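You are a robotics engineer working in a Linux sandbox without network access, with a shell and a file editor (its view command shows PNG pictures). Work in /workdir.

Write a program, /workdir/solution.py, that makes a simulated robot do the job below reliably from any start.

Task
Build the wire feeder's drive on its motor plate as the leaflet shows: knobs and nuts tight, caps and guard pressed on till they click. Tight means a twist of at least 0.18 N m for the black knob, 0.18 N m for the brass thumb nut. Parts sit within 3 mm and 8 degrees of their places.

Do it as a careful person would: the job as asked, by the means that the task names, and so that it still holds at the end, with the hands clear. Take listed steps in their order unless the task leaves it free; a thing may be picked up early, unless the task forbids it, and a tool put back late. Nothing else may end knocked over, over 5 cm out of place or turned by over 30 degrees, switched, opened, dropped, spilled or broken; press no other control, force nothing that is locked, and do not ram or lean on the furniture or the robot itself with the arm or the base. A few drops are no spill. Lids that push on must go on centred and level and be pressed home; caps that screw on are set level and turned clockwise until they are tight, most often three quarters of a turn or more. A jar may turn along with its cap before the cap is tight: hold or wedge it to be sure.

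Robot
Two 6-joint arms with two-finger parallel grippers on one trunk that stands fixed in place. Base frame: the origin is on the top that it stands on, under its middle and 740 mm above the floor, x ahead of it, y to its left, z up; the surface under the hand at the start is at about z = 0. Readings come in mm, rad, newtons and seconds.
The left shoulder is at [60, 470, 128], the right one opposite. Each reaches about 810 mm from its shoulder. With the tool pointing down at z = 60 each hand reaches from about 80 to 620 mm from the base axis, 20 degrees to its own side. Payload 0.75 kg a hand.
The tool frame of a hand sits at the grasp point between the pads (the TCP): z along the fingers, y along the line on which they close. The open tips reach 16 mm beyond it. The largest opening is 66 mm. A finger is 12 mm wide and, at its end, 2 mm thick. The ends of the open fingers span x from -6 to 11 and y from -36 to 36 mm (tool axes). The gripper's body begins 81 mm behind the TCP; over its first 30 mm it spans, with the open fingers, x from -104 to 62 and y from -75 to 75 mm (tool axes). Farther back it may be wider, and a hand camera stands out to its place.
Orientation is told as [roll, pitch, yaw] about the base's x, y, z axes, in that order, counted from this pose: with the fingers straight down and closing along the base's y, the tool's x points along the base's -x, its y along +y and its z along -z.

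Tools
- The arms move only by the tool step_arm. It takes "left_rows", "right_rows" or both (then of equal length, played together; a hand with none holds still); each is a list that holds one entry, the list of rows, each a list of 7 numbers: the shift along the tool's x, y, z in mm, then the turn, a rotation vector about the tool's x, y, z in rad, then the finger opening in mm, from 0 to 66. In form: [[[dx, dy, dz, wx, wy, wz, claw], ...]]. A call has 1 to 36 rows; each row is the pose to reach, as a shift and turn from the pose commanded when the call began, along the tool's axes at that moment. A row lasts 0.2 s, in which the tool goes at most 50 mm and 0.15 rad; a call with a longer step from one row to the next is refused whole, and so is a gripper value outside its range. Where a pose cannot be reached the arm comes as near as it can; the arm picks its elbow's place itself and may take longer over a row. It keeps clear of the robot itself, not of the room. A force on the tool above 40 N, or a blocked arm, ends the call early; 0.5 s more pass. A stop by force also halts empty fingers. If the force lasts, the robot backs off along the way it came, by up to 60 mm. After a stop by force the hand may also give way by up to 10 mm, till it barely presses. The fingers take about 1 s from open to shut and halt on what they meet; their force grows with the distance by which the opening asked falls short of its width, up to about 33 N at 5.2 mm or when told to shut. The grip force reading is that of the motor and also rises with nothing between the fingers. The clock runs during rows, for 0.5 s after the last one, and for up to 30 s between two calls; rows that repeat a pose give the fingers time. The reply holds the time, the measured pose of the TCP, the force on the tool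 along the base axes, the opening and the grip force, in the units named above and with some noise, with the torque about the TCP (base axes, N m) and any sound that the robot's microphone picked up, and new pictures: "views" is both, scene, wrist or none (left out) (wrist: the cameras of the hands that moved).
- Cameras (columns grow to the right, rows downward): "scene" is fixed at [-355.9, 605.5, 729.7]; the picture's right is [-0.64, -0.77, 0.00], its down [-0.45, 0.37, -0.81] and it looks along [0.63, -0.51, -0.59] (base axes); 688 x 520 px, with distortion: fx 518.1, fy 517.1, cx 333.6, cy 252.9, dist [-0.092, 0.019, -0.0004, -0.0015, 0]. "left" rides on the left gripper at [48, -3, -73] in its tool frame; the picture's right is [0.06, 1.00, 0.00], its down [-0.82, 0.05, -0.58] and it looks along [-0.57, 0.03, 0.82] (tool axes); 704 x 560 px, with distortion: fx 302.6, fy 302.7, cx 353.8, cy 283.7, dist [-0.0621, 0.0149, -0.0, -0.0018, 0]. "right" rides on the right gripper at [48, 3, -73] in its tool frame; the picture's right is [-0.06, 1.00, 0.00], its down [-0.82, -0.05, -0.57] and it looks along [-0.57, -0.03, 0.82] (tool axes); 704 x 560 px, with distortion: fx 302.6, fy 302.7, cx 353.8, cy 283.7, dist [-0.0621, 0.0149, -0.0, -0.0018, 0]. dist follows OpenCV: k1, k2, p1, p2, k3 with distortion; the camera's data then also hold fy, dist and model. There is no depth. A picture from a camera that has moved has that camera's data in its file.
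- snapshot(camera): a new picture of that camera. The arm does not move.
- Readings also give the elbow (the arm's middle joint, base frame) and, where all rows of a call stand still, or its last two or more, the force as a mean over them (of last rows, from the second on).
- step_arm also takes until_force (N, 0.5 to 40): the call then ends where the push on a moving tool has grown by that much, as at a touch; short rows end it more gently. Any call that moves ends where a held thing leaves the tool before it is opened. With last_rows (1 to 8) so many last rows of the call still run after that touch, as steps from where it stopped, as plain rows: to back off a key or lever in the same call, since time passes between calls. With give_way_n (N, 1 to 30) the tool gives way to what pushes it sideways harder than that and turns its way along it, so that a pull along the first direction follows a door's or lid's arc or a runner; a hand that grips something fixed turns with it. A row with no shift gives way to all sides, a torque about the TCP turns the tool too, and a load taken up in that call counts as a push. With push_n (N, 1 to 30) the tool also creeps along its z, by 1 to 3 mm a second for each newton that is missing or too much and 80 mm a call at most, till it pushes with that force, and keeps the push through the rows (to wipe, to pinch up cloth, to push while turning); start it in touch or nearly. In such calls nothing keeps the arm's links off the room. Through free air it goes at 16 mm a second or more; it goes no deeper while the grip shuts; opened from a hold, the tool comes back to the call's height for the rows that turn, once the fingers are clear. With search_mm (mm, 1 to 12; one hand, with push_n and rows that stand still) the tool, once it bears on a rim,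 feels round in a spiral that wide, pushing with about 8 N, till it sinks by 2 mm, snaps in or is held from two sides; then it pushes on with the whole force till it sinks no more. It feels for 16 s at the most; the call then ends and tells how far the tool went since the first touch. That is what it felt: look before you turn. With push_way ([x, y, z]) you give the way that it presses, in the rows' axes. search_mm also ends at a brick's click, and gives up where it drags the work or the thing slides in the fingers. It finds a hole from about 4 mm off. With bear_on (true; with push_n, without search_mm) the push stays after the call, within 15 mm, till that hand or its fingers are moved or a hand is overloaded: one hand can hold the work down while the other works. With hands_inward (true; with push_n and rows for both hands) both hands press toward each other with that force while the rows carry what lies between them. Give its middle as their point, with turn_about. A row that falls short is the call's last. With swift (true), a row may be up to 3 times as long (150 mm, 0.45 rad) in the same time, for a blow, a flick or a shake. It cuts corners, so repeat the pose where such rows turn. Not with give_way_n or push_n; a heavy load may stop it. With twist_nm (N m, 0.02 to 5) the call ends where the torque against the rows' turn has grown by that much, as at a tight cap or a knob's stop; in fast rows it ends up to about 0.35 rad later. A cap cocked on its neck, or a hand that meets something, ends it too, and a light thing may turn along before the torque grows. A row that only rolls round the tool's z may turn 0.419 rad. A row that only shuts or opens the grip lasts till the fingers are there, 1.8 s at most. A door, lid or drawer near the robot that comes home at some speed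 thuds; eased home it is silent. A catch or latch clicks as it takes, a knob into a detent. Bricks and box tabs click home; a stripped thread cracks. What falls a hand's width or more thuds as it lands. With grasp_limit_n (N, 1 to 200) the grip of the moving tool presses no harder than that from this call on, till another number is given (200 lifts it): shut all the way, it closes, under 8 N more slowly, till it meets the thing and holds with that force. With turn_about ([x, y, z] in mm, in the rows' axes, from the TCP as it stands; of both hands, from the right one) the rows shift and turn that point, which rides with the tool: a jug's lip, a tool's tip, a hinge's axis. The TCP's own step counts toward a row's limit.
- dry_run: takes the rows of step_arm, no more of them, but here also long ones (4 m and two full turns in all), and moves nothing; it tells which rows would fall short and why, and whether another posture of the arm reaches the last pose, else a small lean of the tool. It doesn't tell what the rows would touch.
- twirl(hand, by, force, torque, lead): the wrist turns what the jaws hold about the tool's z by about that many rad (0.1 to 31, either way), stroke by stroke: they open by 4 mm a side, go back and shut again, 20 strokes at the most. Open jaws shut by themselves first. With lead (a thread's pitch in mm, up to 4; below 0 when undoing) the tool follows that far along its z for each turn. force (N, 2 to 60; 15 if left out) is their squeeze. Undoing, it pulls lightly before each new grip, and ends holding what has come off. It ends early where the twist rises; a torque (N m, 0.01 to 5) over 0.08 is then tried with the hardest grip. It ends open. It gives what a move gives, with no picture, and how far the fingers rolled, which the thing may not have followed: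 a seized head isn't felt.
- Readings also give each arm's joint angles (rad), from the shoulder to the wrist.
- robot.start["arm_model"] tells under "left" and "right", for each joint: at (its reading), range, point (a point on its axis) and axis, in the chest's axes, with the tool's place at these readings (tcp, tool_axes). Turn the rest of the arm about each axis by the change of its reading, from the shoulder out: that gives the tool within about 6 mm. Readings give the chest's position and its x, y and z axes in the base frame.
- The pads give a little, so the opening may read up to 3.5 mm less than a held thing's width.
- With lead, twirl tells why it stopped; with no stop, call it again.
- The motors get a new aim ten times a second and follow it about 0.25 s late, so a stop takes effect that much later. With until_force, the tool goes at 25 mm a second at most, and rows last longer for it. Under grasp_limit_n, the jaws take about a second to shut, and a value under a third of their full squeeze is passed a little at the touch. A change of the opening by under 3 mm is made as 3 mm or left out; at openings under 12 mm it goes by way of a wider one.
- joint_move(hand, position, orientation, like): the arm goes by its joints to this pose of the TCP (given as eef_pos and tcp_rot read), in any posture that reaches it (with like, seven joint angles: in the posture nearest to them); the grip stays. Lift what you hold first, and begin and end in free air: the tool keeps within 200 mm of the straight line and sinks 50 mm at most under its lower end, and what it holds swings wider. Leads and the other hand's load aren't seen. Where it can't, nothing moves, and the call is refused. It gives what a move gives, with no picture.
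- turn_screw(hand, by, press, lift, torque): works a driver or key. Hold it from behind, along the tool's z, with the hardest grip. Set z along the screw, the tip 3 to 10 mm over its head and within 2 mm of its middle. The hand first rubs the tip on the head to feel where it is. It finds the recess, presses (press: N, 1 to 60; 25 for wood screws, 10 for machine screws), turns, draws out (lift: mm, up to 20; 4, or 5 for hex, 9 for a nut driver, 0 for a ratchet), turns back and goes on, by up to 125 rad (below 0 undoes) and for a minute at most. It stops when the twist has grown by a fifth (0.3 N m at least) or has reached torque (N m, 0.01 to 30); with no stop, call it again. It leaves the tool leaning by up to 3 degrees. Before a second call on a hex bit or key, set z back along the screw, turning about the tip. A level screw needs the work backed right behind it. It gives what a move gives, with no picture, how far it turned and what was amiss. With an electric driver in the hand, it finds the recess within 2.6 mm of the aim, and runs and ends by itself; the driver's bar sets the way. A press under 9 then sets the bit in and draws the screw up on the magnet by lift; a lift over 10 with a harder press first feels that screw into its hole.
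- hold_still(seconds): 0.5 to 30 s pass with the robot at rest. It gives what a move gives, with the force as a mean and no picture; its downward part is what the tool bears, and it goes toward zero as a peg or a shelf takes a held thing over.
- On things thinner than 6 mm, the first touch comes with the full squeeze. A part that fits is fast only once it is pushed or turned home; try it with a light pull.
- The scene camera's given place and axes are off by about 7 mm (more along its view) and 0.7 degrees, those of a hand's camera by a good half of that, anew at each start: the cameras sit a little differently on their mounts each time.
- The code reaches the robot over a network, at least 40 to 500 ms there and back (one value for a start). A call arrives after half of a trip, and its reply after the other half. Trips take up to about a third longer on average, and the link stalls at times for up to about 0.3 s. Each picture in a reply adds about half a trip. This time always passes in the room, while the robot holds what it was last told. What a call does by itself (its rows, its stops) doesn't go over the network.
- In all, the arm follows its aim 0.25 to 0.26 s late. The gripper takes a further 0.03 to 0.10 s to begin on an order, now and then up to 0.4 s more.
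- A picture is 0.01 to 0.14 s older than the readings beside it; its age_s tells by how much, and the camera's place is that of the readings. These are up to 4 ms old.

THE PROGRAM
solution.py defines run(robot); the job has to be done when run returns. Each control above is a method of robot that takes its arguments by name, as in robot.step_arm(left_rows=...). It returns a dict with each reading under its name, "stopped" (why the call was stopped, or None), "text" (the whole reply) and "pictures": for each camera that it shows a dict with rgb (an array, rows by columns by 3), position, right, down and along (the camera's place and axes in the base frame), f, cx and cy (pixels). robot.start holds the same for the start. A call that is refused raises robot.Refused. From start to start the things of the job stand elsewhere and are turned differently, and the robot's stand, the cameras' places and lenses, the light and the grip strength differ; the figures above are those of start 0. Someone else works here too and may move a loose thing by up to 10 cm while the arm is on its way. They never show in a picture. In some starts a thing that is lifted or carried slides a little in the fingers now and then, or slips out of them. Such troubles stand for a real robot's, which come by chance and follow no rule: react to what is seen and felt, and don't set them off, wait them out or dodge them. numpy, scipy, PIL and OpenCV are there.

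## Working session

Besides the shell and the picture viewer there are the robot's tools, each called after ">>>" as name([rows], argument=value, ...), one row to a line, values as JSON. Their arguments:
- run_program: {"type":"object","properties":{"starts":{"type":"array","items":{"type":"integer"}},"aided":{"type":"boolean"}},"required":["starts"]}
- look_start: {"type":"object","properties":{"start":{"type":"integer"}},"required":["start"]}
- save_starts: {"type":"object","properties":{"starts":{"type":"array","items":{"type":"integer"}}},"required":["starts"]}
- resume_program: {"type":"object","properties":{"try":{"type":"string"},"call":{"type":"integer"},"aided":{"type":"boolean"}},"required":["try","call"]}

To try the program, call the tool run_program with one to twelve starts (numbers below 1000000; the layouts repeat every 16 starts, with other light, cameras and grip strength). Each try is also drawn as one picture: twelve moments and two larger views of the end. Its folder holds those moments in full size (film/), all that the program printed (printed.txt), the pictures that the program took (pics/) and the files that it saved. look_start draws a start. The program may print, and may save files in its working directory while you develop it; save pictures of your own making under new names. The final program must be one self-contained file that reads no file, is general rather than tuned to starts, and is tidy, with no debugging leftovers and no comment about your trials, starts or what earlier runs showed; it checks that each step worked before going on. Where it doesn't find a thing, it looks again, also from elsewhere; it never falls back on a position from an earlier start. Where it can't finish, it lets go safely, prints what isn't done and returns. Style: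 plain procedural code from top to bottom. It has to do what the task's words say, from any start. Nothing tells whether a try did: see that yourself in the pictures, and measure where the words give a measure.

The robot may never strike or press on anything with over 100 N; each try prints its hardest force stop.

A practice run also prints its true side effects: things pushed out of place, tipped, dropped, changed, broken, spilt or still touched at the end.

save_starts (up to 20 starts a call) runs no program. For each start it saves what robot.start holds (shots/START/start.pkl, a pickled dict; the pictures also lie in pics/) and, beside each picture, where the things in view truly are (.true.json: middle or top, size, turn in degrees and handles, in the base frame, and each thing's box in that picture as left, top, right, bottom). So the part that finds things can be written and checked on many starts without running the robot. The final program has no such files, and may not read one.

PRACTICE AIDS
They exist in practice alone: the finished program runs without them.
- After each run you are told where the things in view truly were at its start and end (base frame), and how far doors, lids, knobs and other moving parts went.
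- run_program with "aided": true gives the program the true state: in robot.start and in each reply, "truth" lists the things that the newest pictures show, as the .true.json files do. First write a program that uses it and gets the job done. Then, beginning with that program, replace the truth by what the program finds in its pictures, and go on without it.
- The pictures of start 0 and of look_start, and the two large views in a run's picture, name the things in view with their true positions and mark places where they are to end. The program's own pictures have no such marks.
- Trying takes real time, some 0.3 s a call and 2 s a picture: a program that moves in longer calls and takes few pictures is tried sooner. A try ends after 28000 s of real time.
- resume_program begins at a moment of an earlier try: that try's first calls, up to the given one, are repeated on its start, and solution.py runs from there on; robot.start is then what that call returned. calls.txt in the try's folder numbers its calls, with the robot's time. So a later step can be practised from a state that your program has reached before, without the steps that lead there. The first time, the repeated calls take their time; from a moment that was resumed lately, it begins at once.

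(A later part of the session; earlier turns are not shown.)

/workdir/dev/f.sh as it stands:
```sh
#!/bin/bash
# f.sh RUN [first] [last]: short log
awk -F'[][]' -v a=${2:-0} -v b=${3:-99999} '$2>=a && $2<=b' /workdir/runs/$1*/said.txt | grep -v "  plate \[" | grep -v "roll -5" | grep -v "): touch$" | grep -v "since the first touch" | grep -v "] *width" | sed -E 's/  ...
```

```bash
cd /workdir; cat src/30_edges.py src/45_colours.py src/50_calibrate.py
```

```text
# ---------------------------------------------------------------- fitting shapes to the edges in a picture

def pixels(view, points):
    """Where points of the camera frame lie in the picture."""
    depth = np.maximum(points[..., 2], 1.0)
    x, y = np.clip(points[..., 0] / depth, -2, 2), np.clip(points[..., 1] / depth, -2, 2)
    k1, k2, p1, p2, k3 = view["dist"]
    r2 = x * x + y * y
    gain = 1 + r2 * (k1 + r2 * (k2 + r2 * k3))
    return np.stack([view["f"] * (x * gain + 2 * p1 * x * y + p2 * (r2 + 2 * x * x)) + view["cx"],
                     view["fy"] * (y * gain + p1 * (r2 + 2 * y * y) + 2 * p2 * x * y) + view["cy"]], -1)


def rays(view, spots):
    """The lines of sight (camera frame, depth 1) through these pixels."""
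    lens = np.array([[view["f"], 0, view["cx"]], [0, view["fy"], view["cy"]], [0, 0, 1.0]])
    plain = cv2.undistortPoints(np.asarray(spots, float).reshape(-1, 1, 2), lens, np.asarray(view["dist"], float))
    return np.c_[plain[:, 0], np.ones(len(plain))]


def in_frame(view, spots, border=3):
    height, width = view["rgb"].shape[:2]
    return ((spots >= border) & (spots <= (width - 1 - border, height - 1 - border))).all(-1)


def sample(image, spots):
    spots = spots.astype(np.float32)
    return cv2.remap(image, spots[..., 0], spots[..., 1], cv2.INTER_LINEAR, borderMode=cv2.BORDER_REPLICATE)


def seen_edges(view, shape, place, blockers=()):
    """The shape's visible edge points, their directions, and how surely each shows as an edge."""
    eye = inverse(place)[:3, 3]
    ways = unit(eye - shape["points"])
    first, second = (ways * shape["first"]).sum(1) > 0, (ways * shape["second"]).sum(1) > 0
    sharp = shape["painted"] | ((shape["first"] * shape["second"]).sum(1) < 0.6)
    steep = np.abs((ways * shape["tangents"]).sum(1)) < 0.97
    index = np.nonzero(((first != second) | (first & second & sharp)) & steep)[0]
    seen = carry(place, shape["points"][index])
    index = index[in_frame(view, pixels(view, seen)) & (seen[:, 2] > 5)]
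    index = index[~blocked(carry(place, shape["points"][index]), [(shape, place, -0.05), *blockers])]
    points, ways = shape["points"][index], ways[index]
    outward = unit(shape["first"][index] + shape["second"][index])
    outward = unit(outward - ways * (outward * ways).sum(1, keepdims=True))
    free = (first != second)[index] & ~crosses(shape, points + 0.4 * outward, -ways, -1e3, 1e3)
    weights = np.where(free | shape["painted"][index], 1.0, np.where((first != second)[index], 0.4, 0.25))
    return points, shape["tangents"][index], weights


def edge_normals(view, points, tangents):
    spots = pixels(view, points)
    along = unit(pixels(view, points + 0.1 * tangents) - spots)
    return spots, along[:, ::-1] * (1, -1)


def edge_strength(view, spots, normals):
    """How strongly the colour changes across the normals, 0 to 1; changes along them count against it."""
    tensor = sample(view["tensor"], spots)
    nx, ny = normals[..., 0], normals[..., 1]
    across = tensor[..., 0] * nx * nx + 2 * tensor[..., 1] * nx * ny + tensor[..., 2] * ny * ny
    return np.sqrt(np.maximum(across - 2 * (tensor[..., 0] + tensor[..., 2] - across), 0))


def prepare_edges(view):
    """Adds the colour gradients' outer product to the view; dark and bright areas count alike."""
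    view["gain"] = np.float32(165 / max(np.percentile(view["rgb"][:230], 70), 10))
    image = cv2.GaussianBlur(40 * np.log(view["rgb"].astype(np.float32) * view["gain"] + 50), (0, 0), 0.8)
    across, down = (cv2.Scharr(image, cv2.CV_32F, *order, scale=1 / 32) for order in ((1, 0), (0, 1)))
    view["tensor"] = np.dstack([(across * across).sum(2), (across * down).sum(2), (down * down).sum(2)])
    view["grain"] = 0.6 + 2.0 * np.sqrt(np.percentile(view["tensor"][..., 0] + view["tensor"][..., 2], 40))


def nearest_edges(view, spots, normals, reach):
    """For each spot the distance along its normal to the likeliest edge, and how clear that edge is (0 to 1)."""
    steps = np.arange(-np.ceil(reach + 1.5), np.ceil(reach + 1.5) + 0.1, 0.5)
    strength = edge_strength(view, spots[:, None] + normals[:, None] * steps[:, None], normals[:, None])
    strength = cv2.GaussianBlur(strength.astype(np.float32), (5, 1), 1.0)
    left, middle, right = strength[:, :-2], strength[:, 1:-1], strength[:, 2:]
    clear = np.where((middle >= left) & (middle > right), middle ** 2 / (middle ** 2 + view["grain"] ** 2), 0)
    merit = clear * np.sqrt(middle) * np.exp(-(steps[1:-1] / reach) ** 2)
    pick = (np.arange(len(spots)), merit.argmax(1))
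    bend = np.minimum(left[pick] - 2 * middle[pick] + right[pick], -1e-6)
    return steps[1:-1][pick[1]] + np.clip(0.25 * (left[pick] - right[pick]) / bend, -0.3, 0.3), clear[pick]


def edge_slopes(view, place, points, normals):
    """How far the points move along their normals in the picture for a shift and a turn of the shape."""
    seen = carry(place, points)
    spots = pixels(view, seen)
    shift = np.stack([((pixels(view, seen + 0.01 * axis) - spots) * normals).sum(1) * 100 for axis in place[:3, :3].T], 1)
    return np.c_[shift, np.cross(points, shift)]


def fit_shape(view, shape, guess, doubt, reaches, blockers=(), start=None):
    """Moves the shape from its guessed pose (camera frame) onto the picture's edges.

    doubt: how far the guess may be off along and about the shape's axes; reaches: pixels searched in each round.
    Returns the pose, the share of the edges that are confirmed, and what the picture tells (inverse covariance).
    """
    place = guess if start is None else start
    trust = np.diag(1 / np.asarray(doubt, float) ** 2)
    told = np.zeros((6, 6))
    for reach in reaches:
        points, tangents, weights = seen_edges(view, shape, place, blockers)
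        if len(points) < 12:
            return place, 0.0, told
        spots, normals = edge_normals(view, carry(place, points), tangents @ place[:3, :3].T)
        offsets, clear = nearest_edges(view, spots, normals, reach)
        slopes = edge_slopes(view, place, points, normals)
        back, step = twist_of(inverse(place) @ guess), np.zeros(6)
        for softness in np.array([1.0, 0.5, 0.3, 0.25]) * reach + 0.25:
            agree = clear / (1 + ((offsets - slopes @ step) / softness) ** 2) ** 2
            pull = slopes.T * weights * agree / (1 + 0.15 * reach ** 2)
            told = pull @ slopes
            step = np.linalg.solve(told + trust, pull @ offsets + trust @ back)
        place = place @ pose(step[:3], step[3:])
    agree = clear * np.exp(-((offsets - slopes @ step) / 1.3) ** 2)
    return place, (weights * agree).sum() / weights.sum(), told


def edge_maps(view, blur):
    """For eight directions, how clear an edge runs near each pixel."""
    if ("maps", blur) not in view:
        tensor = view["tensor"]
        maps = []
        for angle in np.arange(8) * np.pi / 8:
            nx, ny = np.float32(np.cos(angle)), np.float32(np.sin(angle))
            across = tensor[..., 0] * nx * nx + 2 * tensor[..., 1] * nx * ny + tensor[..., 2] * ny * ny
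            power = np.maximum(across - 2 * (tensor[..., 0] + tensor[..., 2] - across), 0)
            maps.append(cv2.GaussianBlur(power / (power + np.float32(2 * view["grain"] ** 2)), (0, 0), blur))
        view["maps", blur] = np.array(maps)
    return view["maps", blur]


def lattice(x, y, z, step):
    """All shifts in such steps that go no farther than x, y and z."""
    axes = [step * np.arange(-int(span / step), int(span / step) + 1) for span in (x, y, z)]
    return np.stack(np.meshgrid(*axes), -1).reshape(-1, 3)


def shift_shape(view, shape, place, shifts, blockers=(), blur=1.5):
    """The pose, moved by the shift (shape's axes) that lays the shape best on the edges, and how well (0 to 1)."""
    points, tangents, weights = seen_edges(view, shape, place, blockers)
    if len(points) < 12:
        return place, 0.0
    every = slice(None, None, 1 + len(points) // 200)
    points, weights = carry(place, points[every]), weights[every]
    normals = edge_normals(view, points, tangents[every] @ place[:3, :3].T)[1]
    directions = np.round(np.arctan2(normals[:, 1], normals[:, 0]) * 8 / np.pi).astype(int) % 8
    spots = np.round(pixels(view, points + (shifts @ place[:3, :3].T)[:, None])).astype(int)
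    maps = edge_maps(view, blur)
    votes = maps[directions, spots[..., 1] % maps.shape[1], spots[..., 0] % maps.shape[2]] * in_frame(view, spots)
    votes = votes @ weights / weights.sum()
    return place @ pose(shifts[votes.argmax()]), votes.max()


# ---------------------------------------------------------------- colours

# Each colour is a set of boxes in lightness, coolness and purpleness, all counted from the table's colour.
COLOURS = {
    "white": [((-0.25, 9), (0.055, 0.35), (-0.15, 0.15))],
    "silver": [((-0.55, 9), (0.055, 0.35), (-0.15, 0.2)), ((0.2, 9), (-0.1, 0.35), (-0.15, 0.2))],
    "dark": [((-9, -0.5), (-0.25, 0.4), (-0.14, 0.25)), ((-9, -0.12), (0.055, 0.4), (-0.12, 0.25))],
    "brass": [((-9, 9), (-9, -0.1), (-9, -0.05)), ((0.25, 9), (-9, 0.25), (-9, 0.15))],
    "red": [((-9, 9), (-9, -0.2), (0.42, 9))],
    "orange": [((-9, 9), (-9, -0.4), (-0.03, 0.42))],
    "blue": [((-9, 9), (0.42, 9), (-0.1, 9))],
    "green": [((-9, 9), (0.02, 0.6), (-9, -0.15)), ((-9, 9), (0.17, 0.6), (-9, -0.08)), ((-9, -0.6), (-0.15, 0.6), (-9, -0.08))],
}


def hidden_pixels(view, blockers, depth=3000.0, step=4):
    """A mask of the pixels that these blockers cover, as far as they are nearer than that depth."""
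    height, width = view["rgb"].shape[:2]
    grid = np.stack(np.meshgrid(np.arange(step / 2, width, step), np.arange(step / 2, height, step)), -1)
    mask = blocked(depth * rays(view, grid), blockers).reshape(grid.shape[:2]).astype(np.uint8)
    return cv2.resize(255 * mask, (width, height)) > 60


def tints(view, free):
    """Lightness, redness and blueness of each pixel (logarithms), counted from the table's colour at that place."""
    image = np.log(cv2.GaussianBlur(view["rgb"].astype(np.float32) * view["gain"], (0, 0), 0.8) + 12)
    tint = np.dstack([image.mean(2), image[..., 0] - image[..., 1], image[..., 2] - image[..., 1]])
    height, width = free.shape
    y, x = np.mgrid[-1:1:height * 1j, -1:1:width * 1j].astype(np.float32)
    terms = np.dstack([np.ones_like(x), x, y, x * x, x * y, y * y])
    values, places = tint[::5, ::5][free[::5, ::5]], terms[::5, ::5][free[::5, ::5]]
    warm = (values[:, 2] < -0.08) & (values[:, 1] > 0) & (values[:, 0] > 4.3)
    fitted = np.zeros((6, 3))
    fitted[0] = np.median(values[warm] if warm.sum() > 100 else values, 0)
    for limit in (2.0, 1.5, 1.0, 1.0):
        alike = (np.abs(values - places @ fitted) < limit * np.array([0.15, 0.035, 0.045])).all(1)
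        fitted += np.linalg.solve(places[alike].T @ places[alike] + 3 * np.eye(6),
                                  places[alike].T @ (values - places @ fitted)[alike])
    return tint - terms @ fitted.astype(np.float32)


def colour_shares(tint, free):
    """For each colour a map of how well the pixels agree with it, 0 to 1."""
    light, red, blue = np.moveaxis(tint, 2, 0)
    channels = ((light, 0.2), (blue - red, 0.05), (blue + red, 0.06))
    shares = {}
    for colour, boxes in COLOURS.items():
        depths = [np.min([np.minimum(values - low, high - values) / softness
                          for (values, softness), (low, high) in zip(channels, box)], 0) for box in boxes]
        shares[colour] = np.clip(0.5 + np.max(depths, 0), 0, 1) * free
    return dict(shares, any=np.max(list(shares.values()), 0))


def patches(mask, least):
    """The pixels (column, row) of each connected patch of at least that size, largest first."""
    count, labels, stats, _ = cv2.connectedComponentsWithStats(mask.astype(np.uint8))
    found = []
    for label in sorted(range(1, count), key=lambda label: -stats[label, 4]):
        left, top, width, height, size = stats[label]
        if size >= least:
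            found.append(np.argwhere(labels[top:top + height, left:left + width] == label)[:, ::-1] + (left, top))
    return found


def on_level(view, camera, spots, height):
    """Where the lines of sight through these pixels meet the level of that height."""
    ways = rays(view, spots) @ camera[:3, :3].T
    return camera[:3, 3] + ways * ((height - camera[2, 3]) / np.minimum(ways[:, 2:], -0.05))


# ---------------------------------------------------------------- finding the plate, and the arms' flaws from it

def see_fingers(view):
    """The tool's pose in the camera's frame as the fingers show it, and how surely; None if they don't show well."""
    end, *roots = finger_solids()
    shape = make_shape(both_fingers([end], view["width"]), hidden=both_fingers(roots, view["width"]), spacing=1.0)
    guess = inverse(view["hand"]["mount"])
    start, _ = shift_shape(view, shape, guess, lattice(12, 12, 12, 1.5), blur=3.0)
    start, _ = shift_shape(view, shape, start, lattice(1.5, 1.5, 1.5, 0.5), blur=1.5)
    place, support, told = fit_shape(view, shape, guess, [5, 5, 5, .006, .006, .006], (4, 3, 2, 1.5, 1.5), (), start)
    return (place, told) if support > 0.6 else None


def whitener(told, noise):
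    """Scales a pose's error to standard deviations, given what a picture told and what the arm adds."""
    spread = np.linalg.inv(told + 1e-3 * np.diag(1 / np.square(noise))) + np.diag(np.square(noise))
    return np.linalg.cholesky(np.linalg.inv(spread)).T


def note_sighting(job, view, plate=None):
    """Keeps what this view shows of the fingers and of the plate (its pose in the camera's frame, and how surely)."""
    sighting = dict(hand=view["hand"], joints=view["joints"])
    fingers = see_fingers(view)
    if fingers:
        job["sightings"].append(dict(sighting, of="fingers", place=fingers[0],
                                     scale=whitener(fingers[1], [.2, .2, .2, .01, .01, .01])))
    if plate:
        job["sightings"].append(dict(sighting, of="plate", place=plate[0],
                                     scale=whitener(plate[1], [.6, .6, .6, .004, .004, .003])))


def calibrate(job):
    """Fits both arms' flaws and the plate's place to all the sightings."""
    hands, count = job["hands"], len(FLAW_DOUBT)

    def misfits(values):
        flaws = dict(zip(hands, values[3:].reshape(2, count) * FLAW_DOUBT))
        plate = job["plate"] @ flat(10 * values[0], 10 * values[1], 0, 0.05 * values[2])
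        rows = [0.01 * values[:3], values[3:]]
        for sighting in job["sightings"]:
            own = flaws[sighting["hand"]["name"]]
            if sighting["of"] == "plate":
                expected = inverse(camera_of(sighting, own)) @ plate
            else:
                expected = inverse(camera_seat(sighting["hand"], own))
            rows.append(sighting["scale"] @ twist_of(inverse(sighting["place"]) @ expected))
        return np.concatenate(rows)

    values = np.r_[0, 0, 0, np.concatenate([hand["flaws"] / FLAW_DOUBT for hand in hands.values()])]
    values = least_squares(misfits, values, max_nfev=6).x
    values = least_squares(misfits, values, loss="cauchy", f_scale=2.5, max_nfev=6).x
    job["plate"] = job["plate"] @ flat(10 * values[0], 10 * values[1], 0, 0.05 * values[2])
    for hand, flaws in zip(hands.values(), values[3:].reshape(2, count) * FLAW_DOUBT):
        hand["flaws"] = flaws


def fit_plate(view, guess, span):
    """Fits the bare plate, which lies up to span mm from the guess (camera frame)."""
    blockers = fingers_in(view, 2.5)
    start, _ = shift_shape(view, PLATE, guess, lattice(span, span, span / 2, 3.0), blockers, blur=3.0)
    return fit_shape(view, PLATE, start, [30, 30, 30, .08, .08, .08], (14, 12, 10, 8, 6, 4, 3, 2, 1.5, 1.5), blockers)


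def spot_plate(view):
    """The middle of the largest grey patch of the plate's size, and the fit of the plate to it if that holds."""
    camera, free = camera_of(view), ~hidden_pixels(view, fingers_in(view, 4.0))
    light, red, blue = np.moveaxis(tints(view, free), 2, 0)
    grey = free & (blue - red > 0.11) & (blue - red < 0.7) & (blue > 0.05) & (np.abs(light) < 0.55)
    grey = cv2.morphologyEx(grey.astype(np.uint8), cv2.MORPH_OPEN, np.ones((7, 7), np.uint8))
    hint = None
    for patch in patches(grey, 1500)[:3]:
        points = on_level(view, camera, patch[::5], PLATE_HEIGHT)
        middle, size, angle = cv2.minAreaRect(points[:, :2].astype(np.float32))
        if max(size) > 270 or min(size) > 170:
            continue
        hint = np.r_[middle, PLATE_HEIGHT] if hint is None else hint
        if max(size) > 160 and min(size) > 95:
            yaw = np.radians(angle + (90 if size[0] > size[1] else 0))
            fits = [fit_plate(view, inverse(camera) @ flat(*middle, PLATE_HEIGHT, yaw + half), 12) for half in (0, np.pi)]
            place, support, told = max(fits, key=lambda fit: fit[1])
            if support > 0.45:
                return hint, (place, told)
    return hint, None


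def plate_poses(hand, middle):
    """Tool poses in reach that show the plate's middle from many sides."""
    bearing = np.arctan2(*(middle - hand["shoulder"])[1::-1])
    poses = []
    for distance, yaw, pitch, roll in ((290, 0, -0.15, 0), (200, 0, -0.1, 0), (210, 0.8, -0.1, 0.3), (210, -0.8, -0.1, -0.3),
                                       (200, -1.7, 0.1, -0.1), (330, 0, -0.65, 0), (190, 0, -0.5, 0),
                                       (240, 0.3, -0.3, -0.4), (200, 1.6, 0.1, 0.15)):
        for outward in np.arange(0, 0.65, 0.1):
            attitude = flat(0, 0, 0, bearing) @ pose(rotation=(0, -outward, 0)) @ upright(0, 0, 0, yaw, pitch, roll)
            tool = aiming(hand, middle, distance, attitude, row=125)
            if joint_room(hand, tool) > 0.05 and tool[2, 3] > 140:
                poses.append(tool)
                break
    return poses


def stow(hand):
    """Lifts the hand and takes it to its own side."""
    here = tool_now(hand)
    if here[2, 3] < 170:
        go(hand, raised(here, 170 - here[2, 3]))
    return go(hand, upright(330, 450 * hand["side"], 200))


def find_plate(job, hand):
    """Looks over the table from several places till the plate shows whole."""
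    for x, y in ((260, 60), (380, 100), (150, 130), (300, 300), (450, 300), (150, 300)):
        tool = upright(x, y * hand["side"], 270, 0, -0.1, -0.25 * hand["side"])
        for _ in range(3):
            go(hand, tool, rest=1)
            view = look(hand)
            hint, fit = spot_plate(view)
            if fit:
                seen = camera_of(view) @ fit[0]
                job["plate"] = flat(*seen[:2, 3], PLATE_HEIGHT, yaw_of(seen))
                note_sighting(job, view, fit)
                calibrate(job)
                return True
            poses = [] if hint is None else plate_poses(hand, hint)
            if not poses:
                break
            tool = poses[0]
    return False


def learn_arm(job, hand):
    """Views the plate from many sides and learns from that where the tool truly is. True if that worked."""
    good = 0
    for tool in plate_poses(hand, job["plate"][:3, 3]):
        go(hand, tool, rest=2)
        view = look(hand)
        place, support, told = fit_plate(view, inverse(camera_of(view)) @ job["plate"], 12 if good > 1 else 45)
        if support > 0.4:
            good += 1
            note_sighting(job, view, (place, told))
            if good <= 2:
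                calibrate(job)
    calibrate(job)
    return good >= 4
```

```bash
cd /workdir; cat src/55_find.py; cat dev/harness.py; cat dev/show.py dev/st.py; ls runs | tail -5
```

```text
# ---------------------------------------------------------------- finding the leaflet and the loose parts

def fixtures(job):
    """All that stands on the table but the loose parts, as (shape, pose)."""
    things = [(MAST, np.eye(4)), (PLATE, job["plate"])]
    things += [(STAND, flat(*hand["shoulder"][:2])) for hand in job["hands"].values()]
    things += [(part["kind"]["shape"], job["plate"] @ part["place"]) for part in job["mounted"]]
    return things + ([] if job["leaflet"] is None else [(LEAFLET, job["leaflet"])])


def limbs(job, looker):
    """The arms as they stand, but for the hand that looks, as (shape, pose)."""
    things = []
    for hand in job["hands"].values():
        tool = tool_now(hand)
        things += arm_bodies(hand, joints_now(hand))
        if hand is not looker:
            things += [(PALM, tool), *((FINGER, place) for place in finger_places(tool, OPEN))]
        if hand["held"]:
            things.append((hand["held"]["kind"]["shape"], tool @ hand["held"]["place"]))
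    return things


def study(job, view):
    """Adds to the view which pixels show the open table, and their colours."""
    view["camera"] = camera_of(view)
    back = inverse(view["camera"])
    view["blockers"] = fingers_in(view, 2.0) + [(shape, back @ place, 2.5) for shape, place in
                                                fixtures(job) + (view.get("limbs") or limbs(job, view["hand"]))]
    view["free"] = ~hidden_pixels(view, view["blockers"])
    view["tints"] = tints(view, view["free"])
    view["shares"] = colour_shares(view["tints"], view["free"])
    return view


def spot_leaflet(views):
    """The pose behind the plate at which the leaflet agrees best with all these views, or None."""
    def fit(view, place, reaches):
        seen = inverse(camera_of(view)) @ place
        seen, support, _ = fit_shape(view, LEAFLET, seen, [10, 10, 2, .005, .005, .03], reaches, fingers_in(view, 3.0))
        return flat(*(camera_of(view) @ seen)[:2, 3], 0, yaw_of(camera_of(view) @ seen)), support

    places = []
    for view in sorted(views, key=lambda view: -camera_of(view)[0, 2])[:2]:
        camera = camera_of(view)
        for y in np.arange(-240, 241, 80):
            tries = [shift_shape(view, LEAFLET, inverse(camera) @ flat(540, y, 0, yaw), lattice(90, 42, 0, 6),
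                                 fingers_in(view, 3.0), 3.0) for yaw in np.arange(-0.3, 0.31, 0.03)]
            places.append(fit(view, camera @ max(tries, key=lambda found: found[1])[0], (6, 4, 3, 2))[0])
    supports = [sorted(fit(view, place, (6, 4, 2))[1] for view in views) for place in places]
    best = np.argmax(np.sum(supports, 1))
    return places[best] if supports[best][-1] > 0.45 else None


def silhouette(view, kind, place):
    """Pixels spread over the part (camera frame) and over a ring round it, with the colour due there or 'ring'."""
    coats = sorted(kind["solids"], key=lambda solid: -np.linalg.norm(carry(place, solid[0].mean(0))))
    coats += kind["coats"] if inverse(place)[2, 3] > kind["height"] else ()
    outlines = [pixels(view, carry(place, corners)) for corners, _ in coats]
    spots = np.vstack(outlines)
    step = np.sqrt(np.prod(np.ptp(spots, axis=0)) / 900)
    corner = spots.min(0) - 5 * step
    canvas = np.zeros((np.ptp(spots, axis=0)[::-1] / step + 11).astype(int), np.uint8)
    names = ["ring", *dict.fromkeys(colour for _, colour in coats)]
    for outline, (_, colour) in zip(outlines, coats):
        hull = cv2.convexHull(np.round(16 * (outline - corner) / step).astype(np.int32))
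        cv2.fillConvexPoly(canvas, hull, names.index(colour), shift=4)
    gap = cv2.distanceTransform((canvas == 0).astype(np.uint8), cv2.DIST_L2, 3)
    masks = [(gap > 0.9) & (gap < 4.1)] + [canvas == number for number in range(1, len(names))]
    return {name: corner + step * np.argwhere(mask)[::2, ::-1] for name, mask in zip(names, masks)}


def match_colours(view, kind, place, shifts):
    """The part's pose after the best of these shifts (base frame), how well its colours agree, and its share in view."""
    back = inverse(view["camera"])
    spots, middle = silhouette(view, kind, back @ place), carry(place, kind["middle"])
    moves = pixels(view, carry(back, middle + shifts)) - pixels(view, carry(back, middle))

    def total(image, name):
        return cv2.remap(image, *np.float32(spots[name] + moves[:, None]).transpose(2, 0, 1), cv2.INTER_NEAREST).sum(1)

    colours = [name for name in spots if name != "ring" and len(spots[name])]
    agree = sum(total(view["shares"][name], name) for name in colours)
    shown = sum(total(view["free"].view(np.uint8), name) for name in colours)
    spill = total(view["shares"]["any"], "ring")
    area = sum(len(spots[name]) for name in colours)
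    scores = agree / (0.8 * shown + 0.2 * area + 1.5 * spill)
    best = scores.argmax()
    return pose(shifts[best]) @ place, scores[best], shown[best] / area


def main_colours(kind):
    return {colour for _, colour in (kind["solids"][0], *kind["coats"])}


def colour_peaks(view, kind):
    """The places on the table round which the picture shows much of this kind's colours."""
    grid = np.stack(np.meshgrid(np.arange(-120, 720, 4.0), np.arange(-680, 680, 4.0), 0.0), -1)[:, :, 0]
    seen = carry(inverse(view["camera"]), grid + (0, 0, kind["middle"][2]))
    spots = pixels(view, seen)
    near = in_frame(view, spots, 0) & (seen[..., 2] > 0.45 * np.linalg.norm(seen, axis=2))
    near &= np.linalg.norm(seen, axis=2) < 3 * view["camera"][2, 3]
    share = np.max([view["shares"][colour] for colour in main_colours(kind)], 0)
    heap = cv2.GaussianBlur(sample(cv2.blur(share, (3, 3)), spots) * near, (0, 0), kind["size"] / 16)
    wide = cv2.GaussianBlur(heap, (0, 0), kind["size"] / 6)
    peaks = grid[(heap == cv2.dilate(heap, np.ones((5, 5)))) & (heap > 0.12) & (heap > 1.5 * wide)]
    return peaks[(peaks[:, 0] < 675) & (np.abs(peaks[:, 1]) < 630)]


def fit_loose(view, kind, place):
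    """Fits a part that rests on the table to the edges; gives a record of it with the merit of the fit."""
    back = inverse(view["camera"])
    scale = view["f"] / np.linalg.norm(carry(back, place[:3, 3]))
    reaches = np.maximum(np.array([2.5, 2.0, 1.2, 0.8, 0.6]) * scale, 1.5)
    doubt = [4, 4, 1.5, .008, .008, 0.15 if kind["period"] else 0.001]
    seen, support, _ = fit_shape(view, kind["shape"], back @ place, doubt, reaches, view["blockers"])
    place, colour, shown = match_colours(view, kind, view["camera"] @ seen, np.zeros((1, 3)))
    return dict(kind=kind, place=place, merit=colour * (0.4 + support), colour=colour, support=support, shown=shown,
                clarity=shown ** 3 * scale)


def spot_parts(view, kinds=KINDS):
    """The loose parts of these kinds that the view shows."""
    found = []
    for kind in kinds:
        shifts = lattice(0.3 * kind["size"], 0.3 * kind["size"], 0, kind["size"] / 30)
        for peak in colour_peaks(view, kind):
            yaws = np.arange(0, kind["period"], np.radians(10)) if kind["period"] else [0.0]
            tries = [match_colours(view, kind, flat(*peak, yaw) @ pose(-kind["middle"] * (1, 1, 0)), shifts) for yaw in yaws]
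            tries.sort(key=lambda entry: -entry[1])
            other_way = [entry for entry in tries if abs(yaw_of(inverse(tries[0][0]) @ entry[0])) > 2]
            for place, colour, shown in tries[:1] + other_way[:kind["period"] > 4]:
                if colour > 0.4 and shown > 0.4:
                    found.append(fit_loose(view, kind, place))
    parts = []
    for part in sorted(found, key=lambda part: -part["merit"]):
        if part["merit"] > 0.4 and part["shown"] > 0.55 and not any(same_spot(part, other) for other in parts):
            parts.append(part)
    return parts


def middle_of(part):
    return carry(part["place"], part["kind"]["middle"])


def same_spot(part, other):
    """Whether two records claim the same room on the table."""
    offset = middle_of(part) - middle_of(other)
    return (any((np.abs(offset @ one["place"][:3, :3]) < one["kind"]["half"] + 4)[:2].all() for one in (part, other))
            or clearance(*([(one["kind"]["shape"], one["place"])] for one in (part, other)), 0.0) < -3)


def take_stock(job, view):
    """Brings the list of loose parts up to date with this view. Returns the parts that it shows."""
    found = spot_parts(study(job, view))
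    kept = []
    for part in job["loose"]:
        rivals = [other for other in found if same_spot(part, other)]
        seen = carry(inverse(view["camera"]), middle_of(part))
        if rivals:
            if part["clarity"] > 1.5 * max(other["clarity"] for other in rivals):
                kept.append(part)
        elif not in_frame(view, pixels(view, seen)) or not 0 < seen[2] < np.linalg.norm(seen) < 420:
            kept.append(part)
        else:
            _, colour, shown = match_colours(view, part["kind"], part["place"], lattice(8, 8, 0, 2))
            if shown < 0.9 or (colour > 0.4 and view["f"] / np.linalg.norm(seen) < part["clarity"]):
                kept.append(part)
    job["loose"] = kept + [part for part in found if not any(same_spot(part, other) for other in kept)]
    return found


STATIONS = ((260, 60, 270, 0, -0.75), (380, 290, 300, 0, -0.25), (260, 300, 310, 0, 0), (100, 270, 310, 0, 0.12))
OTHER_STATIONS = ((420, 120, 220, 0, -0.3), (230, 40, 200, -1.2, 0), (160, 200, 200, -1.5, -0.1), (330, 500, 230, 0, 0),
                  (470, 420, 220, 0, -0.3))


def survey(job, stations):
    """Yields pictures of the table, taken by each hand from these (x, y, z, yaw, pitch) on its own side."""
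    for hand in job["hands"].values():
        clear_way(job, hand)
        hand["claw"] = OPEN
        for x, y, z, yaw, pitch in stations:
            travel(job, hand, upright(x, y * hand["side"], z, yaw * hand["side"], pitch))
            yield dict(look(hand), limbs=limbs(job, hand))


# ---- development harness (not part of the final program)
import pickle as _pickle, time as _time, traceback as _tb, types as _types
_LOG, _NOTES, _SAID = [], [], []
def note(*a, **k):
    _NOTES.append((len(_LOG), a, k))
def say(*a):
    _SAID.append(' '.join(map(str, ['[%d]' % (len(_LOG) - 1 + globals().get('OFFSET', 0)), *[np.round(x, 2) if isinstance(x, (float, np.ndarray, np.floating)) else x for x in a]])).replace('np.float64', '').replace('array', ''))
def _strip(r):
    r = dict(r)
    if r.get('pictures'): r['pictures'] = {h: {k: (cv2.imencode('.png', v)[1] if k == 'rgb' else v) for k, v in p.items()} for h, p in r['pictures'].items()}
    return r
_run = run
def run(robot):
    np.set_printoptions(suppress=True, precision=2, linewidth=200)
    proxy = _types.SimpleNamespace(start=robot.start, Refused=robot.Refused)
    _LOG.append(('start', {}, _strip(robot.start)))
    def wrapped(name):
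        def call(**kw):
            r = getattr(robot, name)(**kw)
            _LOG.append((name, kw, _strip(r)))
            if r.get('stopped'): say('STOPPED', name, str(r['stopped'])[:150].replace('the force on the tool changed by as much as was asked', 'touch').split('; the commanded')[0])
            more = [l[:250] for l in r['text'].split('\n') if not l.startswith(('left_', 'right_', 'chest', 't:')) and 'joints allow' not in l and l.strip()]
            more = [l for l in more if l[:100] != str(r.get('stopped'))[:100]]
            if more: say('TEXT', more)
            return r
        return call
    for name in ('step_arm', 'snapshot', 'dry_run', 'twirl', 'hold_still', 'joint_move'):
        setattr(proxy, name, wrapped(name))
    t0 = _time.process_time()
    try:
        _run(proxy)
    except Exception:
        print(_tb.format_exc()[-1500:])
    print('cpu', round(_time.process_time() - t0), '|', '; '.join(l[:60] for l in _SAID if any(w in l for w in ('LOST', 'SLID', 'search', 'not inserted', 'False', 'blocked', 'thud', 'crack')))[:900])
    open('said.txt', 'w').write('\n'.join(_SAID) + '\n')
    _pickle.dump((_LOG, _NOTES), open('log.pkl', 'wb'))
def _plain(job):
    def part(p): return dict(p, kind=p['kind']['name'])
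    return dict(plate=job['plate'], leaflet=job['leaflet'], loose=[part(p) for p in job['loose']], mounted=[part(p) for p in job['mounted']],
                hands={n: dict(flaws=h['flaws'], mount=h['mount'], claw=h['claw'], held=h['held'] and part(h['held'])) for n, h in job['hands'].items()})
def dump(job):
    note('state', _plain(job))
def restore(robot, state):
    note('offset', OFFSET)
    by = {k['name']: k for k in KINDS}
    def part(p): return dict(p, kind=by[p['kind']])
    hands, last_seen = {}, {}
    for n, h in state['hands'].items():
        side = 1 if n == 'left' else -1
        hands[n] = dict(h, robot=robot, name=n, side=side, reading=robot.start, backed=np.zeros(6), heard='', last_seen=last_seen, shoulder=np.array([60.0, 470.0 * side, 128.0]), held=h['held'] and part(h['held']))
    return dict(hands=hands, last_seen=last_seen, sightings=[], viewpoints=[], missed=[], plate=state['plate'], leaflet=state['leaflet'], loose=[part(p) for p in state['loose']], mounted=[part(p) for p in state['mounted']])
if 'STATE' in globals():
    def new_job(robot): return restore(robot, STATE)
    def prepare(job): return True
from core import *
LOG,N=load(sys.argv[1]); calls=list(map(int,sys.argv[2].split(',')))
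box=list(map(int,sys.argv[3].split(','))) if len(sys.argv)>3 else (0,0,704,560); s=float(sys.argv[4]) if len(sys.argv)>4 else 1
ims=[up(pic(LOG,N,c)[box[1]:box[3],box[0]:box[2]],s) for c in calls]
mont(ims,max(1,min(len(ims),2100//ims[0].shape[1])),'/workdir/pics/t.png',calls)
# st.py RUN [calls]: redo the stray fits of a run and draw them
from core import *
def strays(run):
    LOG,N=load(run); off=offset_of(N); by={k['name']:k for k in KINDS}
    for n,a,k in N:
        if a[0]!='stray': continue
        _,name,spot,guesses,place,st=a[:6]; call=n-1+off
        yield call,LOG,off,by[name],spot,guesses,place,st
def rebuild(call,LOG,off,kind,st):
    job=job_from(st,LOG[call-off][2]); views=[]
    for i in [i for i in range(call-off,0,-1) if LOG[i][2].get('pictures')][:3][::-1]:
        for h in job['hands'].values(): h['reading']=LOG[i][2]
        v=view_at(LOG,i,job['hands']); v['truth']=LOG[i][2].get('truth',[]); views.append(add_clues(job,v,kind))
    return job,views
if __name__=='__main__':
    want=list(map(int,sys.argv[2].split(','))) if len(sys.argv)>2 else None; ims=[]
    for call,LOG,off,kind,spot,guesses,place,st in strays(sys.argv[1]):
        if want and call not in want: continue
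        job,views=rebuild(call,LOG,off,kind,st)
        T=[(t['centre'],t['tilt']) for v in views for t in v['truth'] if t['name'].startswith(kind['name']) and np.linalg.norm(np.array(t['centre'])-spot)<45][:1]
        t0=time.process_time(); print(call,T,end=' '); part=fit_stray(job,views,kind,spot,guesses)
        if part: place=part['place']
        else: print('   NONE')
        for v in views:
            pl=inverse(v['camera'])@place; c=pixels(v,carry(pl,kind['middle'])); r=int(kind['size']*0.8*v['f']/pl[2,3]); box=np.r_[c-r,c+r].astype(int)
            ims.append(draw(v,[(kind['shape'],pl)],box=box,s=300,blockers=v['blockers']))
            x0,y0=max(box[0],0),max(box[1],0); cl=v['clues'][y0:box[3],x0:box[2]]
            ims.append(up(np.uint8(127+127*cl),300/max(cl.shape)))
    mont(ims,6,'/workdir/pics/t.png')
023_start9
024_start4
025_start4
026_start4
027_start4
```

```bash
cd /workdir; ls runs/027_start4; W=170 dev/f.sh 027 0 480 | grep -v "  peak" | grep -v "  held" | grep -v "  offset" | grep -v "  roll" | grep -v "  lined" | cut -c1-170 | head -150
```

```text
calls.txt
film
film.png
log.pkl
pics
printed.txt
said.txt
solution.py
[67] direct left 0.9 0.4
[70] pick white gear left [522.4 347.6 9.1] [[520.4 , 348.8, 10.7], 0.6]
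[73] at grip [-1.3 -1.1 0.4] 0.4
[78] LOST white gear [235.9 11.1 165.3]
[78] DROPPED white gear
[78] not inserted
[78] search white gear [235.9 11.1 60. ]
[85] peak [156. -4. 10.] 0.3
[85] peak [204. 12. 72.] 0.0
[92] peak [148. -8. 10.] 0.6
[92] stray white gear [145.3 -6.8 10.7] [2, 0.6, 0.5, 1.3, 2, 0.6, 0.5, 1.2, 3, 0.6, 0.5, 1.2]
[92] TRUTH [[[147.0, -7.0, 11.0], 0, [57.0, -105.0, 11.0], 0]]
[92] direct left 0.9 0.4
[96] pick white gear left [145.3 -6.8 10.7] [[146.1, -7.8, 12.0], 0.5]
[101] search white gear [145.3 -6.8 10. ]
[109] peak [148. 0. 10.] 0.5
[109] stray white gear [145.6 -8.1 10.8] [2, 0.5, 0.5, 1.2, 2, 0.5, 0.5, 1.2, 2, 0.5, 0.5, 1.2]
[109] TRUTH [[[147.0, -7.0, 11.0], 0, [57.0, -105.0, 11.0], 0]]
[109] direct left 0.9 0.4
[111] pick white gear left [145.6 -8.1 10.8] [[145.9, -7.7, 12.2], 0.5]
[116] search white gear [145.6 -8.1 10. ]
[123] peak [148. -8. 10.] 0.6
[123] stray white gear [146.0 -6.8 10.8] [1, 0.7, 0.5, 1.3, 2, 0.6, 0.5, 1.3, 1, 0.6, 0.5, 1.3]
[123] TRUTH [[[147.0, -7.0, 11.0], 0, [57.0, -105.0, 11.0], 0]]
[123] direct left 0.9 0.4
[126] pick white gear left [146.0 -6.8 10.8] [[145.8, -7.7, 12.2], 0.6]
[129] at grip [-0.2 0.2 0.0] 0.4
[133] held [-0.2, 0.2, 0.3, 0.0, -1.3, -0.0] 0.4 0.4
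[133] offset [-2.8 -0.2 42.5 -0.9 -0.2 -0.0]
[136] lined [0.2 0.2 40.4]
[137] down [-0.0 -0.2 0.1] [-0.2, 1.2, -0.5]
[138] held [-0.1, 0.0, 0.4, -0.0, -0.7, -0.0] 0.3 0.4
[138] offset [0.0 -0.4 -0.1 -1. -0.2 0.2]
[141] examine white gear [-0.2, 0.8, 1.0, -0.4, -0.6, -0.0, 0.2] [-0.1, 0.5, 1.7, 0.7, 0.7, -0.0, 0.3] [-1.4, 2.3, 1.4, 5.5, 5.2, -0.0, 0.2]
[141] mounted? white gear True True
[141] direct right 0.9 0.4
[144] pick white gear right [55.6 -105.6 9.9] [[55.5, -105.5, 12.0], 0.6]
[148] at grip [-0.1 -0.8 0.0] 0.4
[152] held [0.1, -0.0, -0.2, 0.0, -1.2, -0.0] 0.4 0.4
[152] offset [-1.8 -1.1 40.9 0.9 -0.4 0.0]
[153] lined [-0.1 -0.0 42.0]
[154] down [0.2 0.5 1.0] [0.4, 0.8, 3.5]
[155] held [-0.2, 0.0, 0.1, 0.0, -0.3, 0.0] 0.3 0.4
[155] slid? [0.2, 0.0, -1.2, 0.2, -2.4, 0.0] 0.3 
[155] offset [-0.1 0.3 0.6 0.7 0.1 0.1]
[158] examine white gear [-0.0, 0.6, 0.4, -0.1, -0.5, 0.0, 0.3] [-0.2, -0.1, 2.3, -0.8, -0.3, -0.0, 0.3] [-0.7, -0.9, 1.0, -12.7, 7.0, 0.0, 0.3]
[158] mounted? white gear True True
[158] direct left -0.2 -0.6
[161] pick brass pinion left [231.5 377.6 10.0] [[232.0, 377.6, 10.3], 0.7]
[164] at grip [0.6 -0.2 0.6] 0.5
[169] LOST brass pinion [231.1 -0.3 144.6]
[169] DROPPED brass pinion
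[169] not inserted
[169] search brass pinion [231.1 -0.3 60. ]
[175] peak [132. 28. 10.] 0.2
[175] peak [204. 40. 72.] 0.0
[181] peak [128. 28. 10.] 0.5
[181] stray brass pinion [126.6 27.8 10.4 ] [117, 0.7, 0.6, 1.3, 117, 0.7, 0.6, 1.3, 117, 0.7, 0.6, 1.3]
[181] TRUTH [[[127.0, 29.0, 11.0], 118]]
[181] rescue brass pinion -7.1 'right', [0. , 0. , 4.5], 27.0, 0.3
[187] at grip [-2.6 -1.2 0.9] 0.6
[189] at grip [-0.2 -0.1 -0.5] 0.5
[192] held [0.0, 0.1, 0.8, 0.0, 0.2, 0.0] 0.5 0.5
[192] put_down right [137.6 9.0 13.9 0.6 1.1 -1.3] 1.2 0.5
[194] down [-0.1 -0.6 2.4] [-0.3, -4.2, -1.2]
[196] search brass pinion [139.7 -0.6 10. ]
[206] peak [140. -8. 10.] 0.6
[206] peak [236. 28. 60.] 0.0
[206] peak [240. -36. 60.] 0.0
[206] stray brass pinion [142.8 -12.5 11.2 ] [117, 0.7, 0.5, 1.3, 118, 0.7, 0.5, 1.3, 117, 0.7, 0.5, 1.3]
[206] TRUTH [[[144.0, -12.0, 11.0], 118]]
[206] rescue brass pinion -5.5 'right', [0. , 0. , 4.5], 27.0, 0.6
[213] at grip [1.6 -0.3 -1.5 ] 0.5
[216] held [-0.2, 0.0, 0.3, 0.0, 0.7, 0.0] 0.5 0.5
[216] put_down right [157.0 -35.1 8.4 0.3 0.5 -1.0] 0.6 0.7
[218] down [1.5 0.3 5.4] [1.0, 2.9, 1.5]
[220] search brass pinion [161.4 -39.7 10. ]
[228] peak [160. -40. 10.] 0.6
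[228] peak [200. -56. 72.] 0.1
[228] peak [240. 28. 60.] 0.0
[228] stray brass pinion [161.0 -37.7 10.3] [0, 0.7, 0.7, 1.5, 1, 0.7, 0.7, 1.5, 160, 0.7, 0.4, 1.0]
[228] TRUTH [[[162.0, -37.0, 10.0], 0]]
[228] direct left -0.1 -0.6
[232] pick brass pinion left [161.0 -37.7 10.3] [[160.3, -38.4, 10.6], 0.7]
[236] at grip [-1.4 0.8 -4.4] 0.5
[238] at grip [-0.1 -1. -0.8] 0.5
[242] held [-0.4, 0.2, 0.2, -0.0, 0.1, 0.0] 0.5 0.5
[242] offset [-1.6 -1.5 28.2 0.4 -0.3 -0.1]
[247] lined [-0.6 -0.0 26.1]
[248] down [-0.3 -0.4 0.9] [0.3, -1.5, 2.1]
[249] held [-0.0, 0.0, 0.2, -0.0, 0.6, 0.0] 0.5 0.5
[249] offset [-0.1 0.1 0.9 0.6 0.3 -0.3]
[252] examine brass pinion [-0.0, -0.0, 1.0, 0.2, -0.3, 0.0, 0.5] [0.2, 0.9, 3.1, 0.3, -0.2, 0.0, 0.5] [-0.1, 2.4, 1.5, 7.9, -0.2, -0.0, 0.5]
[252] mounted? brass pinion True True
[252] direct right 0.6 0.4
[255] pick black middle guide right [456.4 -108.5 13.1] [[457.6, -107.4, 13.8], 0.9]
[258] at grip [0.2 1.4 -1.2] 0.7
[262] STOP right hand: the force on the tool passed its limit at 46 N the readings are from after the stop
[262] TEXT ['stops so far: 1, the hardest at 46 N']
[263] TEXT ['stops so far: 1, the hardest at 46 N']
[263] DROPPED black middle guide
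[263] not inserted
[264] STOP right hand: the held thing left the tool
[264] TEXT ['stops so far: 1, the hardest at 46 N']
[264] LOST black middle guide [314.9 -101.7 125.0]
[264] search black middle guide [314.9 -101.7 60. ]
[265] TEXT ['stops so far: 1, the hardest at 46 N']
[266] TEXT ['stops so far: 1, the hardest at 46 N']
[267] TEXT ['stops so far: 1, the hardest at 46 N']
[268] TEXT ['stops so far: 1, the hardest at 46 N']
[269] TEXT ['stops so far: 1, the hardest at 46 N']
[270] TEXT ['stops so far: 1, the hardest at 46 N']
[270] peak [292. -52. 60.] 0.4
[270] peak [364. -36. 10.] 0.0
[270] peak [280. 12. 60.] 0.0
[271] TEXT ['stops so far: 1, the hardest at 46 N']
[272] TEXT ['stops so far: 1, the hardest at 46 N']
[273] TEXT ['stops so far: 1, the hardest at 46 N']
[274] TEXT ['stops so far: 1, the hardest at 46 N']
[275] TEXT ['stops so far: 1, the hardest at 46 N']
[276] TEXT ['stops so far: 1, the hardest at 46 N']
[277] TEXT ['stops so far: 1, the hardest at 46 N']
[277] peak [296. -48. 60.] 0.5
[277] peak [284. -108. 10.] 0.1
[277] peak [280. 24. 60.] 0.0
[277] stray black middle guide [296.1 -50.5 56.9] [90, 0.8, 0.8, 1.6, 73, 0.8, 0.6, 1.4, 39, 0.7, 0.6, 1.3]
[277] TRUTH [[[298.0, -48.0, 57.0], 90]]
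[277] rescue black middle guide -6.6 'right', [0. , 0. , 15.5], 36.0, 0.9
[278] TEXT ['stops so far: 1, the hardest at 46 N']
[279] TEXT ['stops so far: 1, the hardest at 46 N']
[280] TEXT ['stops so far: 1, the hardest at 46 N']
[281] TEXT ['stops so far: 1, the hardest at 46 N']
[282] TEXT ['stops so far: 1, the hardest at 46 N']
[283] TEXT ['stops so far: 1, the hardest at 46 N']
[283] search black middle guide [296.1 -50.5 60. ]
[284] TEXT ['stops so far: 1, the hardest at 46 N']
[285] TEXT ['stops so far: 1, the hardest at 46 N']
[286] TEXT ['stops so far: 1, the hardest at 46 N']
[287] TEXT ['stops so far: 1, the hardest at 46 N']
[288] TEXT ['stops so far: 1, the hardest at 46 N']
[289] TEXT ['stops so far: 1, the hardest at 46 N']
[290] TEXT ['stops so far: 1, the hardest at 46 N']
[290] peak [292. -48. 60.] 0.5
[290] peak [336. -44. 10.] 0.2
[290] peak [256. 0. 60.] 0.0
[290] stray black middle guide [296.1 -49.9 57.2] [91, 0.7, 0.8, 1.5, 91, 0.7, 0.8, 1.5, 96, 0.7, 0.5, 1.2]
[290] TRUTH [[[298.0, -48.0, 57.0], 90]]
[290] rescue black middle guide -6.4 'right', [0. , 0. , 15.5], 36.0, 0.8
[291] TEXT ['stops so far: 1, the hardest at 46 N']
[292] TEXT ['stops so far: 1, the hardest at 46 N']
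```

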